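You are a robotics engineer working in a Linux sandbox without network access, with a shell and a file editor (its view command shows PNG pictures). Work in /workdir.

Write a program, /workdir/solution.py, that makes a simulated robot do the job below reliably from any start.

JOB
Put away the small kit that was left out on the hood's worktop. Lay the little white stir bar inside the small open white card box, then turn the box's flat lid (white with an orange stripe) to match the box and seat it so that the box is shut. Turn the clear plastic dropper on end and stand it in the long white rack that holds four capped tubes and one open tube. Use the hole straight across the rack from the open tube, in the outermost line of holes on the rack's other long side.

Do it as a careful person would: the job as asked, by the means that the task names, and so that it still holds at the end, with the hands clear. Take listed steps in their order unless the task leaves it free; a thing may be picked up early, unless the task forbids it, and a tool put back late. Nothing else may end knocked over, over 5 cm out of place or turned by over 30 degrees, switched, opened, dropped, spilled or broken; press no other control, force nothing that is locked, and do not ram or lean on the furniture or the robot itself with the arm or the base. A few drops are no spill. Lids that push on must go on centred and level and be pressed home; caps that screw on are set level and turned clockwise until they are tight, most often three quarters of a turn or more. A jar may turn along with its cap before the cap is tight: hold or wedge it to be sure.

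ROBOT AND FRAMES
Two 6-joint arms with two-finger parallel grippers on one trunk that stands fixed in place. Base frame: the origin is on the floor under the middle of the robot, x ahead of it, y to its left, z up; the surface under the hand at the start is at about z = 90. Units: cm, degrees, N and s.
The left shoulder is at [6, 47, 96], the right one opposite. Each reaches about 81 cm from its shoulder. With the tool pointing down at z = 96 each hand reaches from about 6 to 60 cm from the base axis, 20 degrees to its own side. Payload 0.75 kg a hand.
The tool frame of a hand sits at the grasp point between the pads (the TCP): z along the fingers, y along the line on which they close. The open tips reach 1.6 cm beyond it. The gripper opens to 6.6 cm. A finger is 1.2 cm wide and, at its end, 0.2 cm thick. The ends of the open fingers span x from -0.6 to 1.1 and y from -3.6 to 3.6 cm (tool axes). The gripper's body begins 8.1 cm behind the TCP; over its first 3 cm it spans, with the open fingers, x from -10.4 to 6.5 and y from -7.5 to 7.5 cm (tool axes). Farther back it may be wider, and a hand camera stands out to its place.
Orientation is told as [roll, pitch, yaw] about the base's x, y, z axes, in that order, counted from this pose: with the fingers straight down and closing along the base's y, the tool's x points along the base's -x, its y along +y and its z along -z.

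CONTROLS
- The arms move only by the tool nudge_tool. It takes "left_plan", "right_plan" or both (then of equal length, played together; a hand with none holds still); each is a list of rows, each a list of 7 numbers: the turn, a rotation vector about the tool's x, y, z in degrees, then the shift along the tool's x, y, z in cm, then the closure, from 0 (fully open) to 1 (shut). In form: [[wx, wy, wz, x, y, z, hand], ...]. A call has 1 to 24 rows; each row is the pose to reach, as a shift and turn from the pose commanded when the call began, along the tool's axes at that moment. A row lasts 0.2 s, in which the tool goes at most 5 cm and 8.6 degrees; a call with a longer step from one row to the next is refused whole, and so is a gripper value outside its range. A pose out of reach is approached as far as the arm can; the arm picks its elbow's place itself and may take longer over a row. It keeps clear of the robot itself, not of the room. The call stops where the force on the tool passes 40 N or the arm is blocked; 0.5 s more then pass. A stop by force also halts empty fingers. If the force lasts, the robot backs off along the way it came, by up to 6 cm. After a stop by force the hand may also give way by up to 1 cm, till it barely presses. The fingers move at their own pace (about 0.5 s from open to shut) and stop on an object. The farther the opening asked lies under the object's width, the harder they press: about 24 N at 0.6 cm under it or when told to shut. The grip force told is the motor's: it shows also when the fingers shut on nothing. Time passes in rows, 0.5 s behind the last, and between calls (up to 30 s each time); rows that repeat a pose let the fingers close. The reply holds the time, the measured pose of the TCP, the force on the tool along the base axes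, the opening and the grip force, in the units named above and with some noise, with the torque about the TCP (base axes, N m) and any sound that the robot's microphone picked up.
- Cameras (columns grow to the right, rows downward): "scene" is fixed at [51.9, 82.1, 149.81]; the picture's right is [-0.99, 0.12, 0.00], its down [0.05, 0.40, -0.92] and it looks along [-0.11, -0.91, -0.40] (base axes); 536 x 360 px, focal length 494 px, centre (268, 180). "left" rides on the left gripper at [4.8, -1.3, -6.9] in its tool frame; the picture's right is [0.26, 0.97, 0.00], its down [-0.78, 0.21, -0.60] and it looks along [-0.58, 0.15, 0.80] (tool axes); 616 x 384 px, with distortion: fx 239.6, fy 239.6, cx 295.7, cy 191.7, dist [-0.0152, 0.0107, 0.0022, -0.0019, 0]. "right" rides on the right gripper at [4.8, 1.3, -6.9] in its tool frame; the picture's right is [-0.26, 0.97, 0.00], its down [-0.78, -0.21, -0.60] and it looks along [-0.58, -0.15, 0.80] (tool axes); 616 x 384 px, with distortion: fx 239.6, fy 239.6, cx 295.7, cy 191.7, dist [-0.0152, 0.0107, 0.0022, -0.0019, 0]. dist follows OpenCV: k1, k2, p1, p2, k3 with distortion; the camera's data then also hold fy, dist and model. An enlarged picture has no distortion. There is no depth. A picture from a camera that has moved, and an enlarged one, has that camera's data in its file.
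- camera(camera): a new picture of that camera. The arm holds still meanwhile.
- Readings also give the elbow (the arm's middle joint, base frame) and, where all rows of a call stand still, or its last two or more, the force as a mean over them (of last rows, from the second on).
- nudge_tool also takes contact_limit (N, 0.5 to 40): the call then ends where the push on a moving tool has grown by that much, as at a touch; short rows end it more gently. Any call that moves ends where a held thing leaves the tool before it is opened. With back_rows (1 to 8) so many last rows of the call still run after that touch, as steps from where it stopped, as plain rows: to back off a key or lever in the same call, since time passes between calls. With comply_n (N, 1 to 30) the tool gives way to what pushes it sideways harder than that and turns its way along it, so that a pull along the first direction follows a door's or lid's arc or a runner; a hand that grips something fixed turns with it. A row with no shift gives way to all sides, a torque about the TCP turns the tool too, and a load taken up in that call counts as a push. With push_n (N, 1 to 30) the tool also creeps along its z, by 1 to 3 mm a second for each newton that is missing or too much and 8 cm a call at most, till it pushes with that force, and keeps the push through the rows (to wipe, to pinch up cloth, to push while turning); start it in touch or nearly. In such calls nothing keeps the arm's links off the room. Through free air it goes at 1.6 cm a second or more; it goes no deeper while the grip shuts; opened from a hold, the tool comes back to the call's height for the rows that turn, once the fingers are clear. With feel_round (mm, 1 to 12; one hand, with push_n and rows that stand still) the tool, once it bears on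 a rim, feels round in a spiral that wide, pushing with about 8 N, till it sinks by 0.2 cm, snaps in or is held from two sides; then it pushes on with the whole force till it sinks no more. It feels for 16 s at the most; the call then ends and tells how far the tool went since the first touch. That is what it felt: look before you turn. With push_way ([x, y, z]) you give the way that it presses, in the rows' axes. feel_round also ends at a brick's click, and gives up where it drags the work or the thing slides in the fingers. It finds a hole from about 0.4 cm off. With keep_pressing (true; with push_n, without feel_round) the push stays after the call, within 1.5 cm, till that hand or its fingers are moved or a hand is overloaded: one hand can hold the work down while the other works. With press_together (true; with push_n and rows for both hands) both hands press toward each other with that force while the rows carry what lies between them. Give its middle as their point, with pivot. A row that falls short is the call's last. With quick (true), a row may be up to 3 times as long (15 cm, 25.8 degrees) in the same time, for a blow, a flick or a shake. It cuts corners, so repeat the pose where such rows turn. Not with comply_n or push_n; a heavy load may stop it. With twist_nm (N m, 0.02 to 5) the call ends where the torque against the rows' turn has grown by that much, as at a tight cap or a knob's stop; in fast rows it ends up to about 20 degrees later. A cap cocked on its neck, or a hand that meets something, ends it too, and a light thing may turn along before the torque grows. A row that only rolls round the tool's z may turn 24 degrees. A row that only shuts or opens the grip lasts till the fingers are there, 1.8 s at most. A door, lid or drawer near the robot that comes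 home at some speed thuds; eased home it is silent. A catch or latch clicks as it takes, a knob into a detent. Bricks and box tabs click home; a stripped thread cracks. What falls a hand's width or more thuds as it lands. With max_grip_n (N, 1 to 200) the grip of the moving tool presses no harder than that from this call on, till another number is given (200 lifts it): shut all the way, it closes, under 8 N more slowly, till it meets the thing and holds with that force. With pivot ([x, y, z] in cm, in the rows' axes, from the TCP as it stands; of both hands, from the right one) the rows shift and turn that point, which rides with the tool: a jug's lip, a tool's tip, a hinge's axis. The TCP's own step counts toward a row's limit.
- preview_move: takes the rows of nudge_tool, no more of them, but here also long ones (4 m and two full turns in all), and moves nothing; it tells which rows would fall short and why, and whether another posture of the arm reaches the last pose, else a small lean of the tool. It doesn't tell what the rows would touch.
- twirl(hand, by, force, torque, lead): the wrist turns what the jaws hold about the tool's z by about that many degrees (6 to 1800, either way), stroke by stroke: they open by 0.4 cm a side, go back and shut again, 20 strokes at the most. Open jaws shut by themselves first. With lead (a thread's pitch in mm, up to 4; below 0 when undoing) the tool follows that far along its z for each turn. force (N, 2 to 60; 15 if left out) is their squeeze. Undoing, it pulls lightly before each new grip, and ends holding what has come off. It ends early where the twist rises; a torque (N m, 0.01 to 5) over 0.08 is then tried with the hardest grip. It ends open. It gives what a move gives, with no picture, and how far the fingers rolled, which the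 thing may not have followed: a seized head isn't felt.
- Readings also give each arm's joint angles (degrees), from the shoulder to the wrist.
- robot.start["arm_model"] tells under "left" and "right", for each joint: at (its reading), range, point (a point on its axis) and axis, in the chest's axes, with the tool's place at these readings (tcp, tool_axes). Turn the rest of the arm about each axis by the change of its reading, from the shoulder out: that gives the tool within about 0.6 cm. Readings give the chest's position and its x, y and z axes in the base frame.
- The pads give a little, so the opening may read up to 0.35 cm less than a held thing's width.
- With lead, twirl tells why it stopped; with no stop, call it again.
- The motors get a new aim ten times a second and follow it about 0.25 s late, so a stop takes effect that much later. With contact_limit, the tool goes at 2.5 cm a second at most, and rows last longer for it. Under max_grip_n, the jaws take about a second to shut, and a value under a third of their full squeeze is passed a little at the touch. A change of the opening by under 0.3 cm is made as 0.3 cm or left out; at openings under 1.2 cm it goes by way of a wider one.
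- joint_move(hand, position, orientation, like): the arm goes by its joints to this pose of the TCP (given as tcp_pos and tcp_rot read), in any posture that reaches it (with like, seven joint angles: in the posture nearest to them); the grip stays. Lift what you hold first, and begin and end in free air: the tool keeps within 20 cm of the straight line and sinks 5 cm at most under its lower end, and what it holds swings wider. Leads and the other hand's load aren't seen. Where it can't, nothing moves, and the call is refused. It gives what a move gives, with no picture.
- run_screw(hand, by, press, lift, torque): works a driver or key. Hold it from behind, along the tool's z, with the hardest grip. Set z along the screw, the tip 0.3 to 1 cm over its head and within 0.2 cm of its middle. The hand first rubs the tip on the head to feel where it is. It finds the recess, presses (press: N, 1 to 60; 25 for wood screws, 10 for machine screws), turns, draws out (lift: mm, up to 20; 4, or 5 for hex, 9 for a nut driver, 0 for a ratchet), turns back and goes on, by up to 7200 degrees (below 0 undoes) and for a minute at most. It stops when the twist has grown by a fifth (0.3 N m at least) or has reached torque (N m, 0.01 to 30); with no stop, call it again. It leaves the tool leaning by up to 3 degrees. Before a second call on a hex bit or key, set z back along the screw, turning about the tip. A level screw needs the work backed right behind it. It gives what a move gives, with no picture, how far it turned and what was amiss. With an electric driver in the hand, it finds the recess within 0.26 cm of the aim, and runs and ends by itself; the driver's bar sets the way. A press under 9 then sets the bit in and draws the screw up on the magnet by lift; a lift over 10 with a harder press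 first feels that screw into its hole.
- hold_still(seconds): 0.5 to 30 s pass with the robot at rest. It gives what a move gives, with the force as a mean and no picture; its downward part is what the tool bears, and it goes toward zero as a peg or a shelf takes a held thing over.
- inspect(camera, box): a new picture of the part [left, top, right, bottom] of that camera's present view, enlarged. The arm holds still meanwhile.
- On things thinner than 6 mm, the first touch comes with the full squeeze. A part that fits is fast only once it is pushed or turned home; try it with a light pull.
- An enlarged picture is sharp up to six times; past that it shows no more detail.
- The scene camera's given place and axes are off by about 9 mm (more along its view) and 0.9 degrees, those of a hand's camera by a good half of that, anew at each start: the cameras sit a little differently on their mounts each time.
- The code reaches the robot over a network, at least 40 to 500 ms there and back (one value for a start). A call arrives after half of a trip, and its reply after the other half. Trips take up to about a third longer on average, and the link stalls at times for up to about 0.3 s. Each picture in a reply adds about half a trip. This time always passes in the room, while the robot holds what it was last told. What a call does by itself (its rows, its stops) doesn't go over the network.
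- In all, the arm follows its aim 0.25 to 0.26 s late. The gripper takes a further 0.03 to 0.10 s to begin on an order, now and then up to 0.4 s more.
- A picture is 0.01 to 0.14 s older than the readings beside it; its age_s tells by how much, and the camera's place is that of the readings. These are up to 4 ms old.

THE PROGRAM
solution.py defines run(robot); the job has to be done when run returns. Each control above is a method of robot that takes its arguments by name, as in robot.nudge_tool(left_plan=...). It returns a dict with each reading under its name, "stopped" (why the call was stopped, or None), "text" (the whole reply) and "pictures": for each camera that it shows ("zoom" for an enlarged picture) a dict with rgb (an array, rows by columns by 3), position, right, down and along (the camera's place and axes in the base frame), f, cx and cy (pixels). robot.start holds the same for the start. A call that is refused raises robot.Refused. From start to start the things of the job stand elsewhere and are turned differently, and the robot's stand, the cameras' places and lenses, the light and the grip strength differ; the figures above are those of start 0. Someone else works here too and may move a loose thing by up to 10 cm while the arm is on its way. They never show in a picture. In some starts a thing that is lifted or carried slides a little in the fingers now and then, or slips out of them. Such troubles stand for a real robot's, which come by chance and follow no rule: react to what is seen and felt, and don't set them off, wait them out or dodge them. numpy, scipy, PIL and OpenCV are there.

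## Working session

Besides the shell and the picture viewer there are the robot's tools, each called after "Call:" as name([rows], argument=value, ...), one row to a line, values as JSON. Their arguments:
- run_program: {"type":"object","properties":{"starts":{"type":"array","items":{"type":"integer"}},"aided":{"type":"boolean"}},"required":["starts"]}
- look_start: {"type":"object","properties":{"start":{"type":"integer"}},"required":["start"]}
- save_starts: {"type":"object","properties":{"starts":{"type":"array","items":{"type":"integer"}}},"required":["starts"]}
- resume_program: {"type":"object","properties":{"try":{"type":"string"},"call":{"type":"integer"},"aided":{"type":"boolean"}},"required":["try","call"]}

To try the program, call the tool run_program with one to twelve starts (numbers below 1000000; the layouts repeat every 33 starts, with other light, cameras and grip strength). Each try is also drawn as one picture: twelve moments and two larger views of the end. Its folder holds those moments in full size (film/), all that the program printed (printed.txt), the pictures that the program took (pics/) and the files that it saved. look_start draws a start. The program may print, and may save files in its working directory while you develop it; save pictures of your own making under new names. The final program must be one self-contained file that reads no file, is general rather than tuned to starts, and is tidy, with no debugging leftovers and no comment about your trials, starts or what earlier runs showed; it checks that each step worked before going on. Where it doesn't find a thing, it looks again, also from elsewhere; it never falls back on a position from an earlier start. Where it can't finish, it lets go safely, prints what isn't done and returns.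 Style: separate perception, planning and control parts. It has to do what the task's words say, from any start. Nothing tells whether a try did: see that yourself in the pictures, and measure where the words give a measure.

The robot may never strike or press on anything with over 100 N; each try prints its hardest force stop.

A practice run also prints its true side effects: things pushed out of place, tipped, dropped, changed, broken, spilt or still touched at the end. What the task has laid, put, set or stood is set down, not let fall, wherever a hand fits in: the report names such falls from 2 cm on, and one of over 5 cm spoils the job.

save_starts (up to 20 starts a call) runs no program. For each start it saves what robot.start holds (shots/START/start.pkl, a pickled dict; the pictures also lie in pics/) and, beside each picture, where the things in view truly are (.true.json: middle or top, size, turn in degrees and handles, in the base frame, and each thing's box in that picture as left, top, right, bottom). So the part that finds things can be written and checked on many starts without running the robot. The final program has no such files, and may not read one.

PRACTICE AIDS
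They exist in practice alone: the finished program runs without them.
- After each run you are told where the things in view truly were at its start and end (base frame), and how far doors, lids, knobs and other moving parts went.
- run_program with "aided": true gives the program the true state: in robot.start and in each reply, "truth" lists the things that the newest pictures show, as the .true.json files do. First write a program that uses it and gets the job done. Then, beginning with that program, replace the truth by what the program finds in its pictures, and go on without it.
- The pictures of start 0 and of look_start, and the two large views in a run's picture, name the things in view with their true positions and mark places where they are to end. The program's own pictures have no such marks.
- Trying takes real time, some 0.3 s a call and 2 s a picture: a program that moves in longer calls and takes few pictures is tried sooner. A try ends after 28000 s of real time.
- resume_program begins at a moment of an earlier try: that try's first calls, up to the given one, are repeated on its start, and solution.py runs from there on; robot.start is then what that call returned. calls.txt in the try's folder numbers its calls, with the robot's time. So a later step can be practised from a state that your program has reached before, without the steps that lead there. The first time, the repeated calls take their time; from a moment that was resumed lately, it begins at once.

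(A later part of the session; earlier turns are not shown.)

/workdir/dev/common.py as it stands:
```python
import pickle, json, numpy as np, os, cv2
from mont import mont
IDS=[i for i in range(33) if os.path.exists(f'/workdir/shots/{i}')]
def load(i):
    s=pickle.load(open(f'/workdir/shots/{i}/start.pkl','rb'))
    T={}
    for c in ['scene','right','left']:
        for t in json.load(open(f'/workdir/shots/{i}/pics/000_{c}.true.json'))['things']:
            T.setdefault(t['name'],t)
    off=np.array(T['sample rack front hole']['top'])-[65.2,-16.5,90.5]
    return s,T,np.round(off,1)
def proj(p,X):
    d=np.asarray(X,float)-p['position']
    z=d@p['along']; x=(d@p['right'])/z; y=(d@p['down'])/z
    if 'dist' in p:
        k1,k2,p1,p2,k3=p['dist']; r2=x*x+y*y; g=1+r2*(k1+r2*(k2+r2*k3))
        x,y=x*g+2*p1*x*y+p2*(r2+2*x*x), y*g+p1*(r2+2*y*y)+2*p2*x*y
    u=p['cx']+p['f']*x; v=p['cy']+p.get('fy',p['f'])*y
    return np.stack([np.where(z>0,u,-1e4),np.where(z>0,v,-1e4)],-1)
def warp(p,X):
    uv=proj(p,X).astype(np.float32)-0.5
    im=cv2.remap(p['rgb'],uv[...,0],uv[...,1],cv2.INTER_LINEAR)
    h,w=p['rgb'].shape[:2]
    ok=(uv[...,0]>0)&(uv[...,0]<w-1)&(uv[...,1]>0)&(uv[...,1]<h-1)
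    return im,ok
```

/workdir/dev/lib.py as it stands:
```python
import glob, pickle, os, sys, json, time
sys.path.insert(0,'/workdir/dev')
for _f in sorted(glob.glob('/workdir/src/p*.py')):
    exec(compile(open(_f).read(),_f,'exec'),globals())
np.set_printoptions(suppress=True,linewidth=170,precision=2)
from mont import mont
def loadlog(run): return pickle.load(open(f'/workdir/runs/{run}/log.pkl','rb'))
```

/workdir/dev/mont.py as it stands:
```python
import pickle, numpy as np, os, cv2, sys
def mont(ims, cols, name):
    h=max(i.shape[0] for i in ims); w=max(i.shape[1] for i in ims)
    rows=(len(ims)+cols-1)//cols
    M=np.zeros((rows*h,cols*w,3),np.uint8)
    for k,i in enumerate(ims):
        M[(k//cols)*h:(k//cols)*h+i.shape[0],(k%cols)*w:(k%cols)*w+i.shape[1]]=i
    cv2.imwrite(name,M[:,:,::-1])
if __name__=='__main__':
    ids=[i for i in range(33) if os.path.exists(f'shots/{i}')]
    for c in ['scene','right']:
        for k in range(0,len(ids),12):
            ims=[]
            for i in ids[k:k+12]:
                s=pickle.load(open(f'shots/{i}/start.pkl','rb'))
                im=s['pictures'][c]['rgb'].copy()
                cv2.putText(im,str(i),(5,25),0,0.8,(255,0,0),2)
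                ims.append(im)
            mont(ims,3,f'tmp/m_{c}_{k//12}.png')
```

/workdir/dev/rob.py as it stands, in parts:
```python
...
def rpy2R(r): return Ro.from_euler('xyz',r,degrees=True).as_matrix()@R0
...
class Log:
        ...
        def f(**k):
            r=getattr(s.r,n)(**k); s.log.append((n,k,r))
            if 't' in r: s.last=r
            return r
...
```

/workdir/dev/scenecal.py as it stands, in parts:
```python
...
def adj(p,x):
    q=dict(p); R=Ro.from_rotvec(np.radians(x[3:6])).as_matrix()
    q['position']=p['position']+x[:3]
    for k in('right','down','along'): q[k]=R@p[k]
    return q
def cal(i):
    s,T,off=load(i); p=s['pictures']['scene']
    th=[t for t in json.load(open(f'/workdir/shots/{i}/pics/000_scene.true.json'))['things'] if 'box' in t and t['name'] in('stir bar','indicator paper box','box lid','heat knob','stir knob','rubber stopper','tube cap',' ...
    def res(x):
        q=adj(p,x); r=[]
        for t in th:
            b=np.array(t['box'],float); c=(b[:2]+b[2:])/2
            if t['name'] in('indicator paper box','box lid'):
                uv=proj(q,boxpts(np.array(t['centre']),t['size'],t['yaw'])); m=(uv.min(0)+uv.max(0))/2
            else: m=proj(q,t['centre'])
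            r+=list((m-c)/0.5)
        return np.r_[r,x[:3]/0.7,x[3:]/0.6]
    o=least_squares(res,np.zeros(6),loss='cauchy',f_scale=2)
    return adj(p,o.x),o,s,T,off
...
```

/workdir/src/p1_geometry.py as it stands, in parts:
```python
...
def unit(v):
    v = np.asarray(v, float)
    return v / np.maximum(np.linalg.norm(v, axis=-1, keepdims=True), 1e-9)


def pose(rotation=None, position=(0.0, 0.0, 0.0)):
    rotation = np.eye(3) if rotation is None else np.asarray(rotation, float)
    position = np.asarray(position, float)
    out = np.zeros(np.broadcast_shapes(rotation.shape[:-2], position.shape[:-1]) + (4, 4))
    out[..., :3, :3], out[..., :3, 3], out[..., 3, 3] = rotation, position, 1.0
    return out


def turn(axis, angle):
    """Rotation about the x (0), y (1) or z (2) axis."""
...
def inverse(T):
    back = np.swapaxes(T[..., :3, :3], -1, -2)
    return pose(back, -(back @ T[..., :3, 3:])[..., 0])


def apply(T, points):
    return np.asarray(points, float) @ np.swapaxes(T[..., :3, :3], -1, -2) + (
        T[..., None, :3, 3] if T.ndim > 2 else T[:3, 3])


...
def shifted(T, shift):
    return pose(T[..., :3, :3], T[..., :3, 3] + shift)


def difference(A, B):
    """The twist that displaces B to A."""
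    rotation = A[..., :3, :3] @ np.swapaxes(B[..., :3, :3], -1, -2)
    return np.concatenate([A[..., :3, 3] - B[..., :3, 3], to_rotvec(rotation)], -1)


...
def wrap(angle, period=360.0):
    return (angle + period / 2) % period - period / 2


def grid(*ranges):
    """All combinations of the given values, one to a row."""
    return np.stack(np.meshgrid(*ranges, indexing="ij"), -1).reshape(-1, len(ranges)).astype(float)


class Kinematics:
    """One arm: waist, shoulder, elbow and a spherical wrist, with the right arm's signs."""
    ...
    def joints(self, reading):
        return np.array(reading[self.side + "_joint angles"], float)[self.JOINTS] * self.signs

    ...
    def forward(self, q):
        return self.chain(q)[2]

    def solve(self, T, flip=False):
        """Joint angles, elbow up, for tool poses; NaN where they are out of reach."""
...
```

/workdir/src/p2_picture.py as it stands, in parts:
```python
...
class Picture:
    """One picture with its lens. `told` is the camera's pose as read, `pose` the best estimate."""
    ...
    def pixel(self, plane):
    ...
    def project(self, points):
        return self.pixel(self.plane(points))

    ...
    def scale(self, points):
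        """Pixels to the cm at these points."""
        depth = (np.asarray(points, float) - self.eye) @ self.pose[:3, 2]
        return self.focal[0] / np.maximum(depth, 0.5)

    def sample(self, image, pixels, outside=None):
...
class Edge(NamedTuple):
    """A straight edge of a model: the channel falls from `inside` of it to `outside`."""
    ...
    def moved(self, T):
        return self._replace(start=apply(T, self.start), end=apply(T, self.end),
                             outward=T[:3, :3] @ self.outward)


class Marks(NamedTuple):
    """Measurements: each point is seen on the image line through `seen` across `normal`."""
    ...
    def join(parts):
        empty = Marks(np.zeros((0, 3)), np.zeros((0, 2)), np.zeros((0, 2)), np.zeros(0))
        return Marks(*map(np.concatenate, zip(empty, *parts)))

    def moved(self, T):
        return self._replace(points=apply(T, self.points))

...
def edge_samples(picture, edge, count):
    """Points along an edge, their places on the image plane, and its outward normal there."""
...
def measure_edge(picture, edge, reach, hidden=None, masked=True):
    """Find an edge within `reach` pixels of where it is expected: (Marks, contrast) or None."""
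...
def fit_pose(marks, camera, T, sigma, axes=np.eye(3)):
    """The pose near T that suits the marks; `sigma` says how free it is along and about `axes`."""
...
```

View /workdir/tmp/a.png

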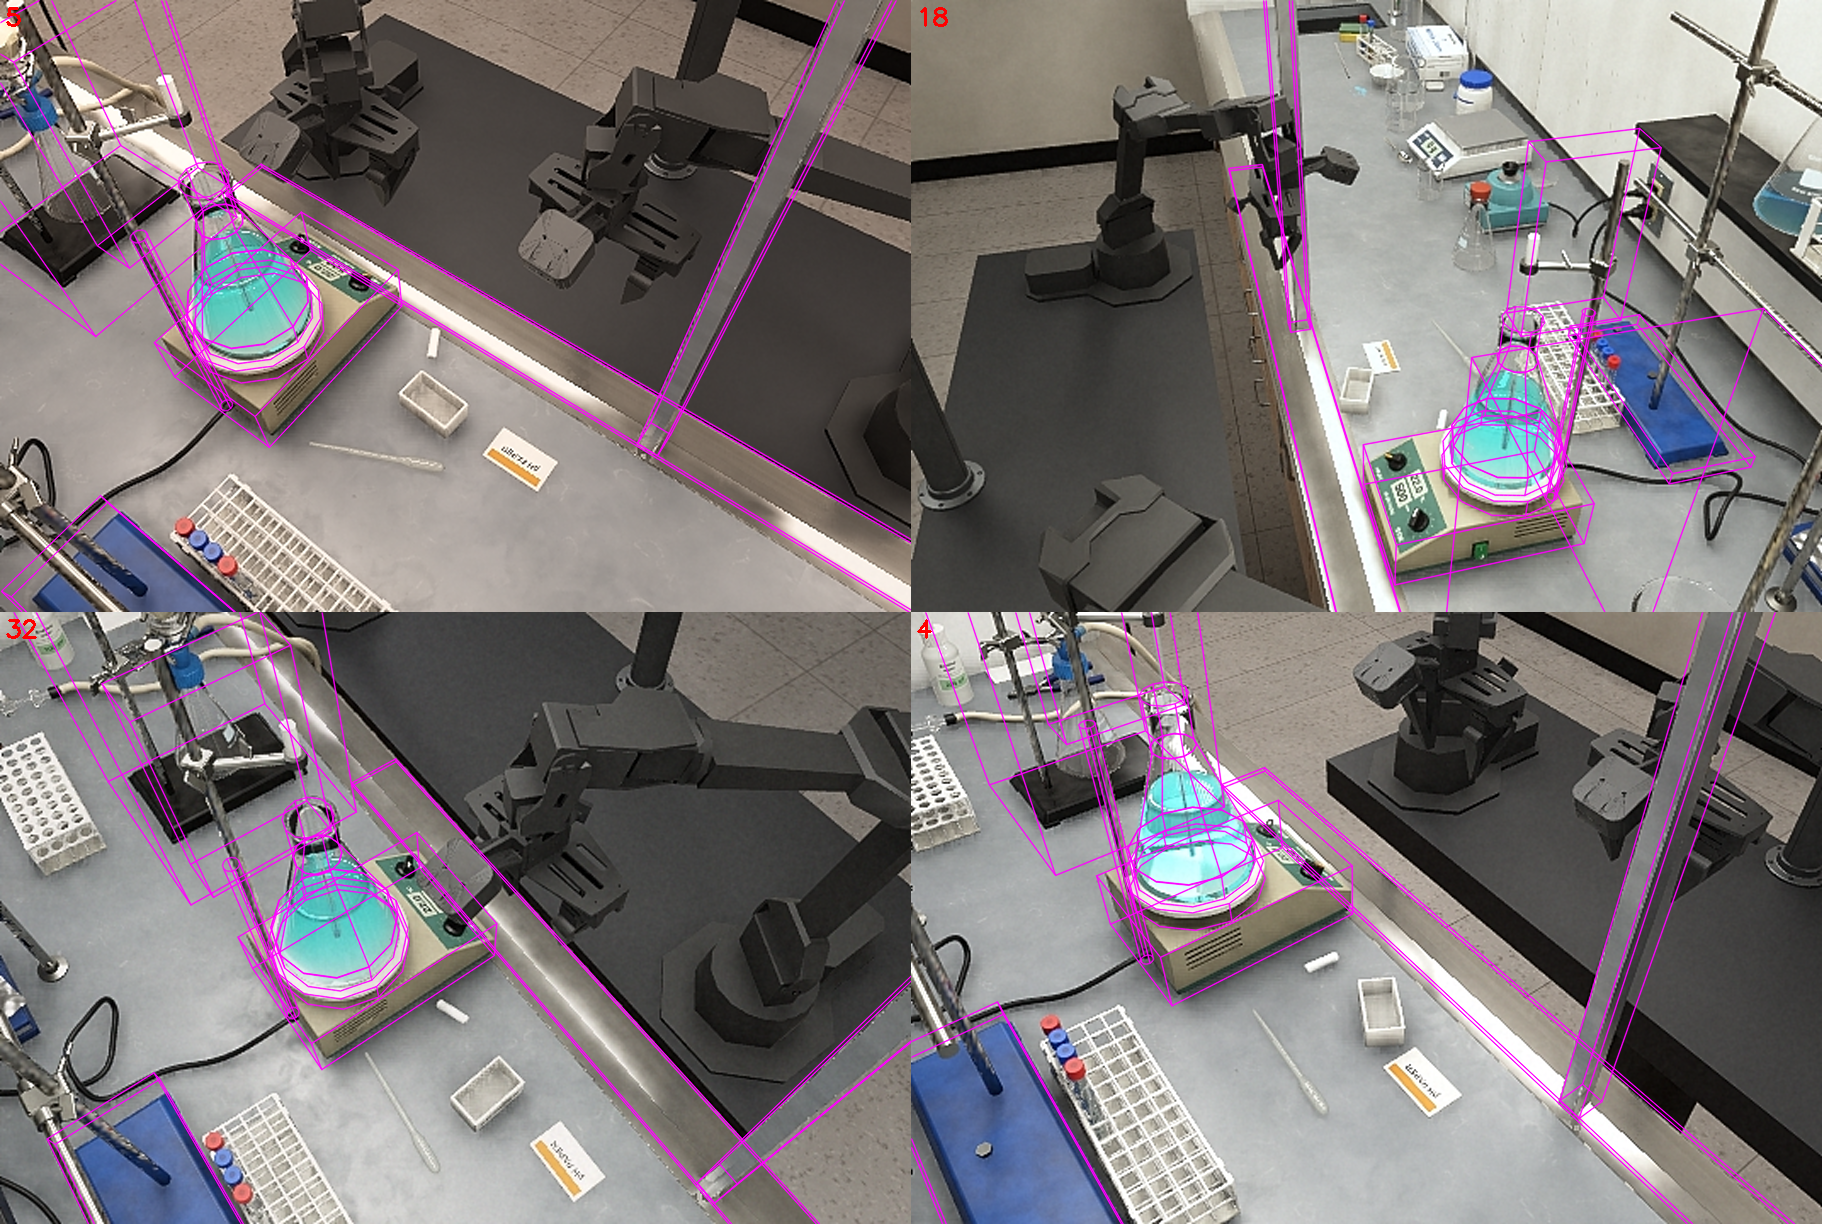

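```bash
cd /workdir; cat > src/p3_shapes.py <<'E'
# ----------------------------------------------------------------------------------------------
# Perception 2: what the things look like, and how they are found and measured in one picture
# ----------------------------------------------------------------------------------------------

TABLE = 90.0
X, Y = np.eye(3)[:2]


def flat(x, y, yaw, lift=0.0):
    """The pose of a thing that lies level, its underside `lift` above the worktop."""
    return pose(turn(2, yaw), np.stack(np.broadcast_arrays(x, y, TABLE + lift), -1))


def row(start, end, count=4):
    return np.linspace(start, end, count)


def ring(radius, first=0.0, last=330.0, count=12):
    return radius * turn(2, np.linspace(first, last, count))[:, :2, 0]


def sides(length, width):
    """The four sides of a rectangle: middle, half the side as a vector, outward direction."""
    return [(out * np.dot(abs(out), [length, width, 0]) / 2,
             np.cross(UP, out) * np.dot(abs(out), [width, length, 0]) / 2, out)
            for out in (X, Y, -X, -Y)]


class Probe(NamedTuple):
    """On a level plane through a thing, `inner` points outdo `outer` ones by about `contrast`."""
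    channel: str
    height: float
    inner: np.ndarray
    outer: np.ndarray
    contrast: float


def side_probes(length, width, inset, outset, channel, height, contrast, centre=(0.0, 0.0)):
    """Probes along the sides of a rectangle, two to a long side."""
    probes = []
    for middle, half, out in sides(length, width):
        for part in ([(-0.8, -0.1), (0.1, 0.8)] if out[1] else [(-0.5, 0.5)]):
            line = (middle + row(*part)[:, None] * half)[:, :2] + centre
            probes.append(Probe(channel, height, line - inset * out[:2], line + outset * out[:2],
                                contrast))
    return probes


class Shape:
    """A thing's looks. Its frame lies in the middle of its underside, x along its length."""
    name, size, period, probes, sure = "", (0.0, 0.0, 0.0), 180.0, [], 0.4

    def edges(self, eye):
        return []

    def corners(self):
        length, width, height = self.size
        return grid([-length / 2, length / 2], [-width / 2, width / 2], [0, height])

    def parts(self):
        """Convex point sets that together cover the thing."""
        return [self.corners()]


class Lid(Shape):
    name, size, period = "lid", (7.2, 4.2, 0.3), 360.0
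    STRIPE, STRIPE_AT = (6.4, 1.0), 1.3
    probes = (side_probes(*STRIPE, 0.45, 0.7, "orange", 0.3, 25, (0, STRIPE_AT))
              + [p for p in side_probes(*size[:2], 0.45, 0.7, "bright", 0.3, 15)
                 if p.inner[:, 1].min() < 1])

    def edges(self, eye):
        top = self.size[2] * UP
        edges = [Edge(middle - half + top + self.STRIPE_AT * Y,
                      middle + half + top + self.STRIPE_AT * Y, out, "orange")
                 for middle, half, out in sides(*self.STRIPE)]
        for middle, half, out in sides(*self.size[:2]):
            seen = max(0.0, unit(eye - middle) @ out)
            level = top / 2 if seen else top
            edges.append(Edge(middle - 0.9 * half + level, middle + 0.9 * half + level, out,
                              slack=0.02 + 0.15 * seen))
        return edges


class Box(Shape):
    name, size = "box", (7.0, 4.0, 2.7)
    WALL = 0.3
    probes = (side_probes(6.7, 3.7, 0.0, 0.6, "bright", 2.7, 10)
              + side_probes(6.7, 3.7, 0.0, -0.5, "bright", 2.7, 10))

    def edges(self, eye):
        top, edges = self.size[2] * UP, []
        faces = [(eye - middle) @ out > 0 for middle, _, out in sides(*self.size[:2])]
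        for i, (middle, half, out) in enumerate(sides(*self.size[:2])):
            inner = middle - self.WALL * out + top
            edges.append(Edge(inner - 0.7 * half, inner + 0.7 * half, -out, slack=0.04))
            if unit(eye - middle) @ out > 0.25:
                edges.append(Edge(middle - 0.8 * half, middle + 0.8 * half, out, slack=0.08))
            elif not faces[i]:
                edges.append(Edge(middle - 0.8 * half + top, middle + 0.8 * half + top, out))
            if faces[i] != faces[(i + 1) % 4]:
                corner = middle + half
                away = unit(np.cross(UP, corner - eye))
                edges.append(Edge(corner + 0.25 * top, corner + 0.9 * top,
                                  away * np.sign(away @ (out + unit(half))), slack=0.06))
        return edges


class Rod(Shape):
    """A round thing: `stretches` of (start, radius, end, radius) along x, `ends` of (x, radius)."""
    stretches, ends, channel, axis = [], [], "bright", 0.0

    def edges(self, eye):
        centre, edges = self.axis * UP, []
        across = unit(np.cross(X, eye - centre))
        for start, first, end, last in self.stretches:
            edges += [Edge(centre + start * X + first * out, centre + end * X + last * out, out,
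                           self.channel, 0.04) for out in (across, -across)]
        for place, radius in self.ends:
            middle = centre + place * X
            out = unit(np.cross(across, middle - eye))
            out *= np.sign(out[0] * place)
            tip = middle + radius * out
            edges.append(Edge(tip - 0.16 * across, tip + 0.16 * across, out, self.channel, 0.07))
        return edges


class Bar(Rod):
    name, size, axis = "stir bar", (3.8, 1.0, 1.0), 0.5
    stretches, ends = [(-1.3, 0.5, 1.3, 0.5)], [(-1.4, 0.5), (1.4, 0.5)]
    probes = 2 * [Probe("bright", 0.5, row((s * 1.0, 0), (s * 1.5, 0), 2),
                        row((s * 2.6, -0.3), (s * 2.6, 0.3), 3), 35) for s in (-1, 1)] + [
        Probe("bright", 0.5, row((x - 0.4, 0), (x + 0.4, 0), 3),
              row((x - 0.4, y), (x + 0.4, y), 3), 35) for x in (-1.1, 0, 1.1) for y in (-1.05, 1.05)]


class Dropper(Rod):
    """Its tip lies toward +x."""
    name, size, period, axis, channel = "dropper", (15.5, 1.3, 1.3), 360.0, 0.65, "pale"
    stretches = [(-6.9, 0.65, -4.2, 0.65), (-2.8, 0.375, 0.0, 0.375), (0.0, 0.375, 2.6, 0.375),
                 (3.2, 0.34, 7.2, 0.17)]
    ends = [(-7.1, 0.65), (7.6, 0.15)]
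    probes = [Probe("pale", 0.6, row((start, s * inner), (end, s * inner), 6),
                    row((start, s * outer), (end, s * outer), 6), 10)
              for start, end, inner, outer in [(-7.0, -5.6, 0.4, 1.2), (-5.4, -4.0, 0.4, 1.2),
                                               (-2.8, -0.2, 0.1, 0.8), (0.0, 2.6, 0.1, 0.8),
                                               (2.8, 4.8, 0.0, 0.65), (5.0, 7.0, 0.0, 0.55)]
              for s in (-1, 1)]
    probes += [Probe("pale", 0.6, row((-7.1, -0.3), (-7.1, 0.3)), row((-8.4, -0.3), (-8.4, 0.3)), 10),
               Probe("pale", 0.6, row((6.4, 0), (7.2, 0)), row((8.1, 0), (8.9, 0)), 6),
               Probe("pale", 0.6, grid([-4.6, -4.2], [-0.5, 0.5]), grid([-2.6, -2.2], [-0.6, 0.6]), 6)]

    def parts(self):
        return [grid([start, end], [-radius, radius], [self.axis - radius, self.axis + radius])
                for start, end, radius in [(-7.75, -3.2, 0.65), (-3.2, 7.75, 0.4)]]


def spot(picture, shape, area, yaws, lift=0.0, allowed=None, step=0.15):
    """The best place for the shape in `area` (two corners): pose, score, share that is in view."""
    reach = int(np.ceil(max(abs(p.outer).max() for p in shape.probes) * 1.42 / step))
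    xs, ys = (low + step * np.arange(-reach, (high - low) / step + reach + 1)
              for low, high in np.transpose(area))
    floor = np.stack(np.meshgrid(xs, ys, indexing="ij"), -1)
    inside = np.s_[reach:-reach, reach:-reach]
    planes = {}
    for channel, height in {(p.channel, p.height) for p in shape.probes}:
        pixels = picture.project(np.dstack([floor, np.full(floor.shape[:2], TABLE + lift + height)]))
        values = cv2.GaussianBlur(picture.sample(picture.channel(channel), pixels), (0, 0), 0.6)
        planes[channel, height] = np.where(picture.sample(picture.free, pixels, 0) > 0.99, values,
                                           np.float32(np.nan))
    rows, columns = floor[inside].shape[:2]
    permitted = True if allowed is None else allowed(floor[inside])

    def mean(plane, points):
        return sum(plane[i:i + rows, j:j + columns]
                   for i, j in reach + np.rint(points / step).astype(int)) / len(points)

    best = (None, -1.0, 0.0)
    for yaw in yaws:
        back, total, seen = turn(2, yaw)[:2, :2].T, 0.0, 0.0
        for probe in shape.probes:
            plane = planes[probe.channel, probe.height]
            excess = mean(plane, probe.inner @ back) - mean(plane, probe.outer @ back)
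            shown = np.isfinite(excess)
            vote = excess / (abs(excess) + np.float32(probe.contrast))
            total, seen = total + np.where(shown, vote, 0), seen + shown.astype(np.float32)
        score = np.where(permitted, total / np.maximum(seen, 0.8 * len(shape.probes)), -1)
        i = np.unravel_index(score.argmax(), score.shape)
        if score[i] > best[1]:
            best = (flat(*floor[inside][i], yaw, lift), float(score[i]), seen[i] / len(shape.probes))
    return best


def trace(picture, shape, T, freedom, reaches=(0.3, 0.15), hidden=None):
    """Measure the shape's edges near pose T, refitting T after each pass: (marks, pose)."""
    marks, first = Marks.join([]), T
    for reach in reaches:
        pixels = max(1.5, reach * float(picture.scale(T[:3, 3])))
        found = [measure_edge(picture, edge.moved(T), pixels, hidden)
                 for edge in shape.edges(apply(inverse(T), picture.eye))]
        marks = Marks.join([f[0] for f in found if f]).moved(inverse(T))
        T = fit_pose(marks, picture.pose, first, freedom)
    return marks, T


def finger_edges(opening):
    """The straight parts of the open fingers' outlines, in the tool's frame."""
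    edges = []
    for s in (-1, 1):
        back, front, outer, back_root, outer_root = (
            np.array([x, s * (opening / 2 + y), z]) for x, y, z in
            [(-0.19, 0, 1.6), (0.8, 0, 1.6), (0.8, 0.19, 1.6), (-1.43, 0.34, -2), (1.33, 1.31, -1)])
        edges += [Edge(back, back_root, X, slack=0.005), Edge(back, front, -UP, slack=0.005),
                  Edge(outer, outer_root, -X, slack=0.005)]
    return edges


def trace_fingers(picture, mount, opening, search):
    """Marks of the fingers in the tool's frame; with `search` the mount may be a cm or two off."""
    placed, picture.pose, edges = picture.pose, mount, finger_edges(opening)
    zoom = picture.focal[0] / 240
    if search:
        shifts, support = grid(*[np.arange(-45, 46, 1.5) / 240] * 2), 0.0
        shade = np.log(picture.channel("bright") + 20)
        for edge in edges:
            _, plane, normal = edge_samples(picture, edge, 12)
            beside, on = (picture.sample(shade, picture.pixel(plane + shifts[:, None] + s * normal))
                          for s in (-0.01, 0.01))
            support = support + np.clip(beside - on, 0, 0.7).sum(1)
        picture.pose = shifted(mount, -9.5 * mount[:3, :2] @ shifts[support.argmax()])
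    for reach in (12, 6, 3, 2) if search else (3,):
        found = [measure_edge(picture, edge, reach * zoom, masked=False) for edge in edges]
        marks = Marks.join([f[0] for f in found if f and f[1] > 10])
        tool = fit_pose(marks, mount, mount @ inverse(picture.pose), [1, 1, 1, 0.3, 0.3, 0.3])
        picture.pose = inverse(tool) @ mount
    picture.pose = placed
    return marks
E
cat > dev/viz.py <<'E'
from lib import *
def draw(pic,items,k=1.0,gamma=1.0):
    """items: (shape,T,marks,label)"""
    im=cv2.resize((255*(pic.rgb/255)**gamma).astype(np.uint8),None,fx=k,fy=k,interpolation=cv2.INTER_CUBIC)
    P=lambda uv:tuple(np.rint(((uv+.5)*k-.5)*16).astype(int).tolist())
    for shape,T,marks,label in items:
        if T is None: continue
        for e in shape.edges(apply(inverse(T),pic.eye)):
            e=e.moved(T); a,b=pic.project(e.start),pic.project(e.end)
            if min(a.min(),b.min())>-900: cv2.line(im,P(a),P(b),(255,0,255),1,cv2.LINE_AA,4)
        if marks is not None:
            for uv in pic.pixel(marks.seen): cv2.circle(im,P(uv),32,(0,160,0),-1,cv2.LINE_AA,4)
        u=pic.project(T[:3,3])*k
        if label: cv2.putText(im,label,(int(u[0])+8,int(u[1])+20),0,0.45,(200,0,0),1,cv2.LINE_AA)
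    return im
def truthpose(t): return flat(t['centre'][0],t['centre'][1],t['yaw'])
NAMES={'lid':'box lid','box':'indicator paper box','stir bar':'stir bar','dropper':'dropper'}
E
cat > dev/t1.py <<'E'
from viz import *
from common import load, IDS
from scenecal import adj
C=pickle.load(open('/workdir/tmp/scenecal.pkl','rb'))
for i in IDS:
    s,T,off=load(i); pic=Picture(adj(s['pictures']['scene'],C[i])); out=f'{i:2d} '
    t0=time.time()
    for sh in (Lid(),Box(),Bar(),Dropper()):
        P,sc,seen=spot(pic,sh,np.array([[35.5,-26.5],[60,3]])+off[:2],np.arange(0,sh.period,4))
        t=T.get(NAMES[sh.name])
        if t: d=difference(P,truthpose(t)); out+=f'| {sh.name} {sc:.2f} {seen:.1f} d {np.hypot(*d[:2]):4.1f} {wrap(d[5],sh.period):4.0f}'
    print(out,round(time.time()-t0,1))
E
python3 dev/t1.py
```

```text
 0 | lid 0.65 1.0 d  0.1   -2| box 0.61 0.8 d  0.7    1| stir bar 0.71 1.0 d  0.3    2| dropper 0.68 0.8 d 16.3   -2 0.6
 1 | lid 0.76 1.0 d  0.1   -2| box 0.76 1.0 d  0.1   -2| stir bar 0.71 1.0 d  0.1   -9| dropper 0.72 1.0 d  8.3 -167 0.5
 2 | lid 0.80 1.0 d  0.2    2| box 0.53 1.0 d  0.5    5| stir bar 0.74 1.0 d  0.2    1| dropper 0.74 1.0 d  0.3    4 0.5
 3 | lid 0.75 1.0 d  0.2    2| box 0.76 1.0 d  0.2    0| stir bar 0.73 1.0 d  0.3    1| dropper 0.63 1.0 d  0.4   -2 0.5
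 4 | lid 0.84 1.0 d  0.1    2| box 0.80 1.0 d  0.2   -1| stir bar 0.76 1.0 d  0.2   -2| dropper 0.70 1.0 d 11.7  -29 0.5
 5 | lid 0.84 1.0 d  0.1   -2| box 0.82 1.0 d  0.1    2| stir bar 0.72 1.0 d  0.1    3| dropper 0.78 1.0 d  0.5    2 0.5
 6 | lid 0.71 1.0 d  0.1   -2| box 0.61 1.0 d  0.4   -1| stir bar 0.49 1.0 d 15.8  -13| dropper 0.57 1.0 d  0.5    2 0.6
 7 | lid 0.82 1.0 d  0.1   -2| box 0.81 1.0 d  0.1   -2| stir bar 0.76 1.0 d  0.3    1| dropper 0.80 1.0 d  0.1    3 0.5
 8 | lid 0.80 1.0 d  0.1   -2| box 0.78 1.0 d  0.1   -1| stir bar 0.72 1.0 d  0.4    0| dropper 0.78 1.0 d  0.2    1 0.6
 9 | lid 0.38 0.8 d  4.3   42| box 0.68 0.9 d  0.4   -1| stir bar 0.69 1.0 d  0.3   -2| dropper 0.59 0.7 d 12.9  169 0.6
10 | lid 0.83 1.0 d  0.1    2| box 0.83 1.0 d  0.2   -2| stir bar 0.73 1.0 d  0.3    0| dropper 0.73 1.0 d  0.1   -1 0.6
11 | lid 0.83 1.0 d  0.2   -2| box 0.79 1.0 d  0.3    2| stir bar 0.74 1.0 d  0.3   -2| dropper 0.72 1.0 d  0.5    2 0.6
12 | lid 0.79 1.0 d  0.1    2| box 0.81 1.0 d  0.1    1| stir bar 0.64 1.0 d 11.1   62| dropper 0.75 1.0 d  0.3    2 0.5
13 | lid 0.76 1.0 d  0.1   -2| box 0.63 1.0 d  0.2    2| stir bar 0.60 1.0 d  0.3    3| dropper 0.66 1.0 d  0.2    0 0.5
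14 | lid 0.59 0.6 d  0.4    2| box 0.54 1.0 d  0.1   -2| stir bar 0.74 1.0 d  0.2    2| dropper 0.67 0.7 d  0.5    2 0.6
15 | lid 0.81 1.0 d  0.2   -2| box 0.81 1.0 d  0.2    1| stir bar 0.70 1.0 d  0.4   -3| dropper 0.67 1.0 d 17.7  -95 0.6
16 | lid 0.81 1.0 d  0.2    2| box 0.80 1.0 d  0.1   -1| stir bar 0.71 0.9 d 11.3   53| dropper 0.77 0.8 d 25.5 -100 0.5
17 | lid 0.61 1.0 d  0.2   -2| box 0.70 0.8 d  0.4    2| stir bar 0.67 1.0 d  0.3    0| dropper 0.54 1.0 d 11.7 -178 0.6
18 | lid 0.76 1.0 d  0.2   -2| box 0.70 1.0 d  0.2    0| stir bar 0.66 1.0 d  0.5   -3| dropper 0.64 1.0 d 13.9  140 0.5
19 | lid 0.66 1.0 d  0.1   -2| box 0.45 1.0 d  0.2   -2| stir bar 0.69 1.0 d  0.4    4| dropper 0.68 1.0 d  0.3    0 0.6
20 | lid 0.79 1.0 d  0.1    2| box 0.61 1.0 d  0.6   -2| stir bar 0.69 1.0 d  0.3    1| dropper 0.76 1.0 d 10.2  -20 0.6
21 | lid 0.66 1.0 d  0.2    2| box 0.61 1.0 d  0.0    3| stir bar 0.51 1.0 d 12.2  -33| dropper 0.67 1.0 d  0.3    2 0.5
22 | lid 0.76 0.8 d  0.5   -2| box 0.82 1.0 d  0.2   -1| stir bar 0.74 0.8 d  9.4  -32| dropper 0.78 0.8 d  8.7   37 0.6
23 | lid 0.80 1.0 d  0.1   -2| box 0.74 1.0 d  0.2   -1| stir bar 0.72 1.0 d  0.3   -1| dropper 0.70 1.0 d  0.1   -1 0.6
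24 | lid 0.84 1.0 d  0.2    2| box 0.78 1.0 d  0.1   -1| stir bar 0.72 1.0 d  0.0    5| dropper 0.74 0.9 d  2.3    2 0.6
25 | lid 0.82 1.0 d  0.1   -2| box 0.80 1.0 d  0.2    1| stir bar 0.69 1.0 d  0.1    0| dropper 0.77 1.0 d  0.2   -2 0.5
26 | lid 0.80 1.0 d  0.2   -2| box 0.48 0.6 d  0.4   -3| stir bar 0.65 1.0 d  0.3   -1| dropper 0.64 1.0 d  0.4   -1 0.6
27 | lid 0.84 1.0 d  0.2    2| box 0.79 1.0 d  0.2   -1| stir bar 0.73 1.0 d  0.2   -1| dropper 0.77 1.0 d  0.2    0 0.6
29 | lid 0.81 1.0 d  0.2    2| box 0.74 1.0 d  0.2    0| stir bar 0.77 0.8 d 14.5   86| dropper 0.83 1.0 d  0.1    1 0.6
30 | box 0.80 1.0 d  0.2   -1| stir bar 0.69 1.0 d  0.3    1| dropper 0.81 1.0 d  0.3    1 0.5
31 | lid 0.69 1.0 d  0.2   -2| box 0.68 1.0 d  0.3    0| stir bar 0.70 1.0 d  0.3   -4| dropper 0.75 1.0 d  0.0    0 0.6
32 | box 0.83 1.0 d  0.1   -1| stir bar 0.76 1.0 d  0.2   -1| dropper 0.68 0.7 d 19.7 -173 0.6
```

```bash
cd /workdir; cat > dev/t2.py <<'E'
# offline: measure things in runs 004/005 and fit error models
from viz import *
from common import load
from rob import rpy2R
SH=[Lid(),Box(),Bar(),Dropper()]
def gather(run,side='right'):
    L=loadlog(run); K=Kinematics(L[0][2],side); Ms=[]; V=[]; truth={}
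    for n,k,r in L:
        for t in r.get('truth',[]): truth.setdefault(t['name'],t)
        if 't' in r: last=r
        d=r['pictures'].get(side) or (r['pictures'].get('zoom') if k.get('camera')==side else None)
        if d is None: continue
        p=Picture(d); p.w=last[side+'_width']; p.flip=K.joints(last)[4]<0; p.t=last['t']; p.first=n=='start'; V.append(p)
        Ms.append(inverse(pose(rpy2R(last[side+'_tcp_rot']),last[side+'_tcp_pos']))@p.told)
    Ms=np.array(Ms); M=pose(Rotation.from_matrix(Ms[:,:3,:3]).mean().as_matrix(),np.median(Ms[:,:3,3],0))
    F=[]; mount=M
    for p in V:
        p.joints=K.solve(p.told@inverse(M),p.flip)
        if p.w>3.5 and len(F)<6:
            m=trace_fingers(p,mount,p.w,not F); F.append(m)
            mount=inverse(fit_pose(Marks.join(F),M,np.eye(4),[.6,.6,.6,.3,.3,.3]))@M
    print(run,'mount',difference(mount,M),[len(f.sigma) for f in F])
    return K,M,V,F,truth,mount
if __name__=='__main__':
  for run in sys.argv[1:]:
    K,M,V,F,truth,mount=gather(run); S=[]; ims=[]
    for vi,p in enumerate(V):
        if not np.isfinite(p.joints).all(): continue
        p.pose=K.forward(p.joints)@mount; items=[]
        for sh in SH:
            t=truth[NAMES[sh.name]]; c=np.array(t['centre'][:2])
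            P,sc,seen=spot(p,sh,[c-3.5,c+3.5],t['yaw']+np.arange(-12,13,3))
            if sc>0.45 and seen>.7:
                m,P2=trace(p,sh,P,[.5,.5,.5,3,3,3],(0.45,0.25,0.15)); S.append((vi,sh.name,m)); items.append((sh,P2,m,f'{sc:.2f}'))
        ims.append(draw(p,items))
    mont(ims[1:10],3,'/workdir/tmp/a.png')
    pickle.dump((K.__dict__,M,[(p.joints,p.t) for p in V],[tuple(f) for f in F],truth,[(a,b,tuple(c)) for a,b,c in S]),open(f'/workdir/tmp/S_{run}.pkl','wb'))
E
python3 dev/t2.py 005_start6 005_start12 005_start15 004_start0
```

```text
005_start6 mount [ 0.17 -0.38  0.2   0.22  0.11  0.17] [12, 12, 12, 12, 12, 12]
005_start12 mount [ 0.49  0.47 -0.12  0.11  0.47 -0.59] [12, 12, 12, 12, 12, 12]
005_start15 mount [-0.58  0.11  0.01  0.33  0.31  0.34] [12, 12, 12, 12, 12, 12]
004_start0 mount [ 0.1   0.19 -0.92 -0.19 -0.42  0.43] [12, 12, 12, 12, 12, 12]
```

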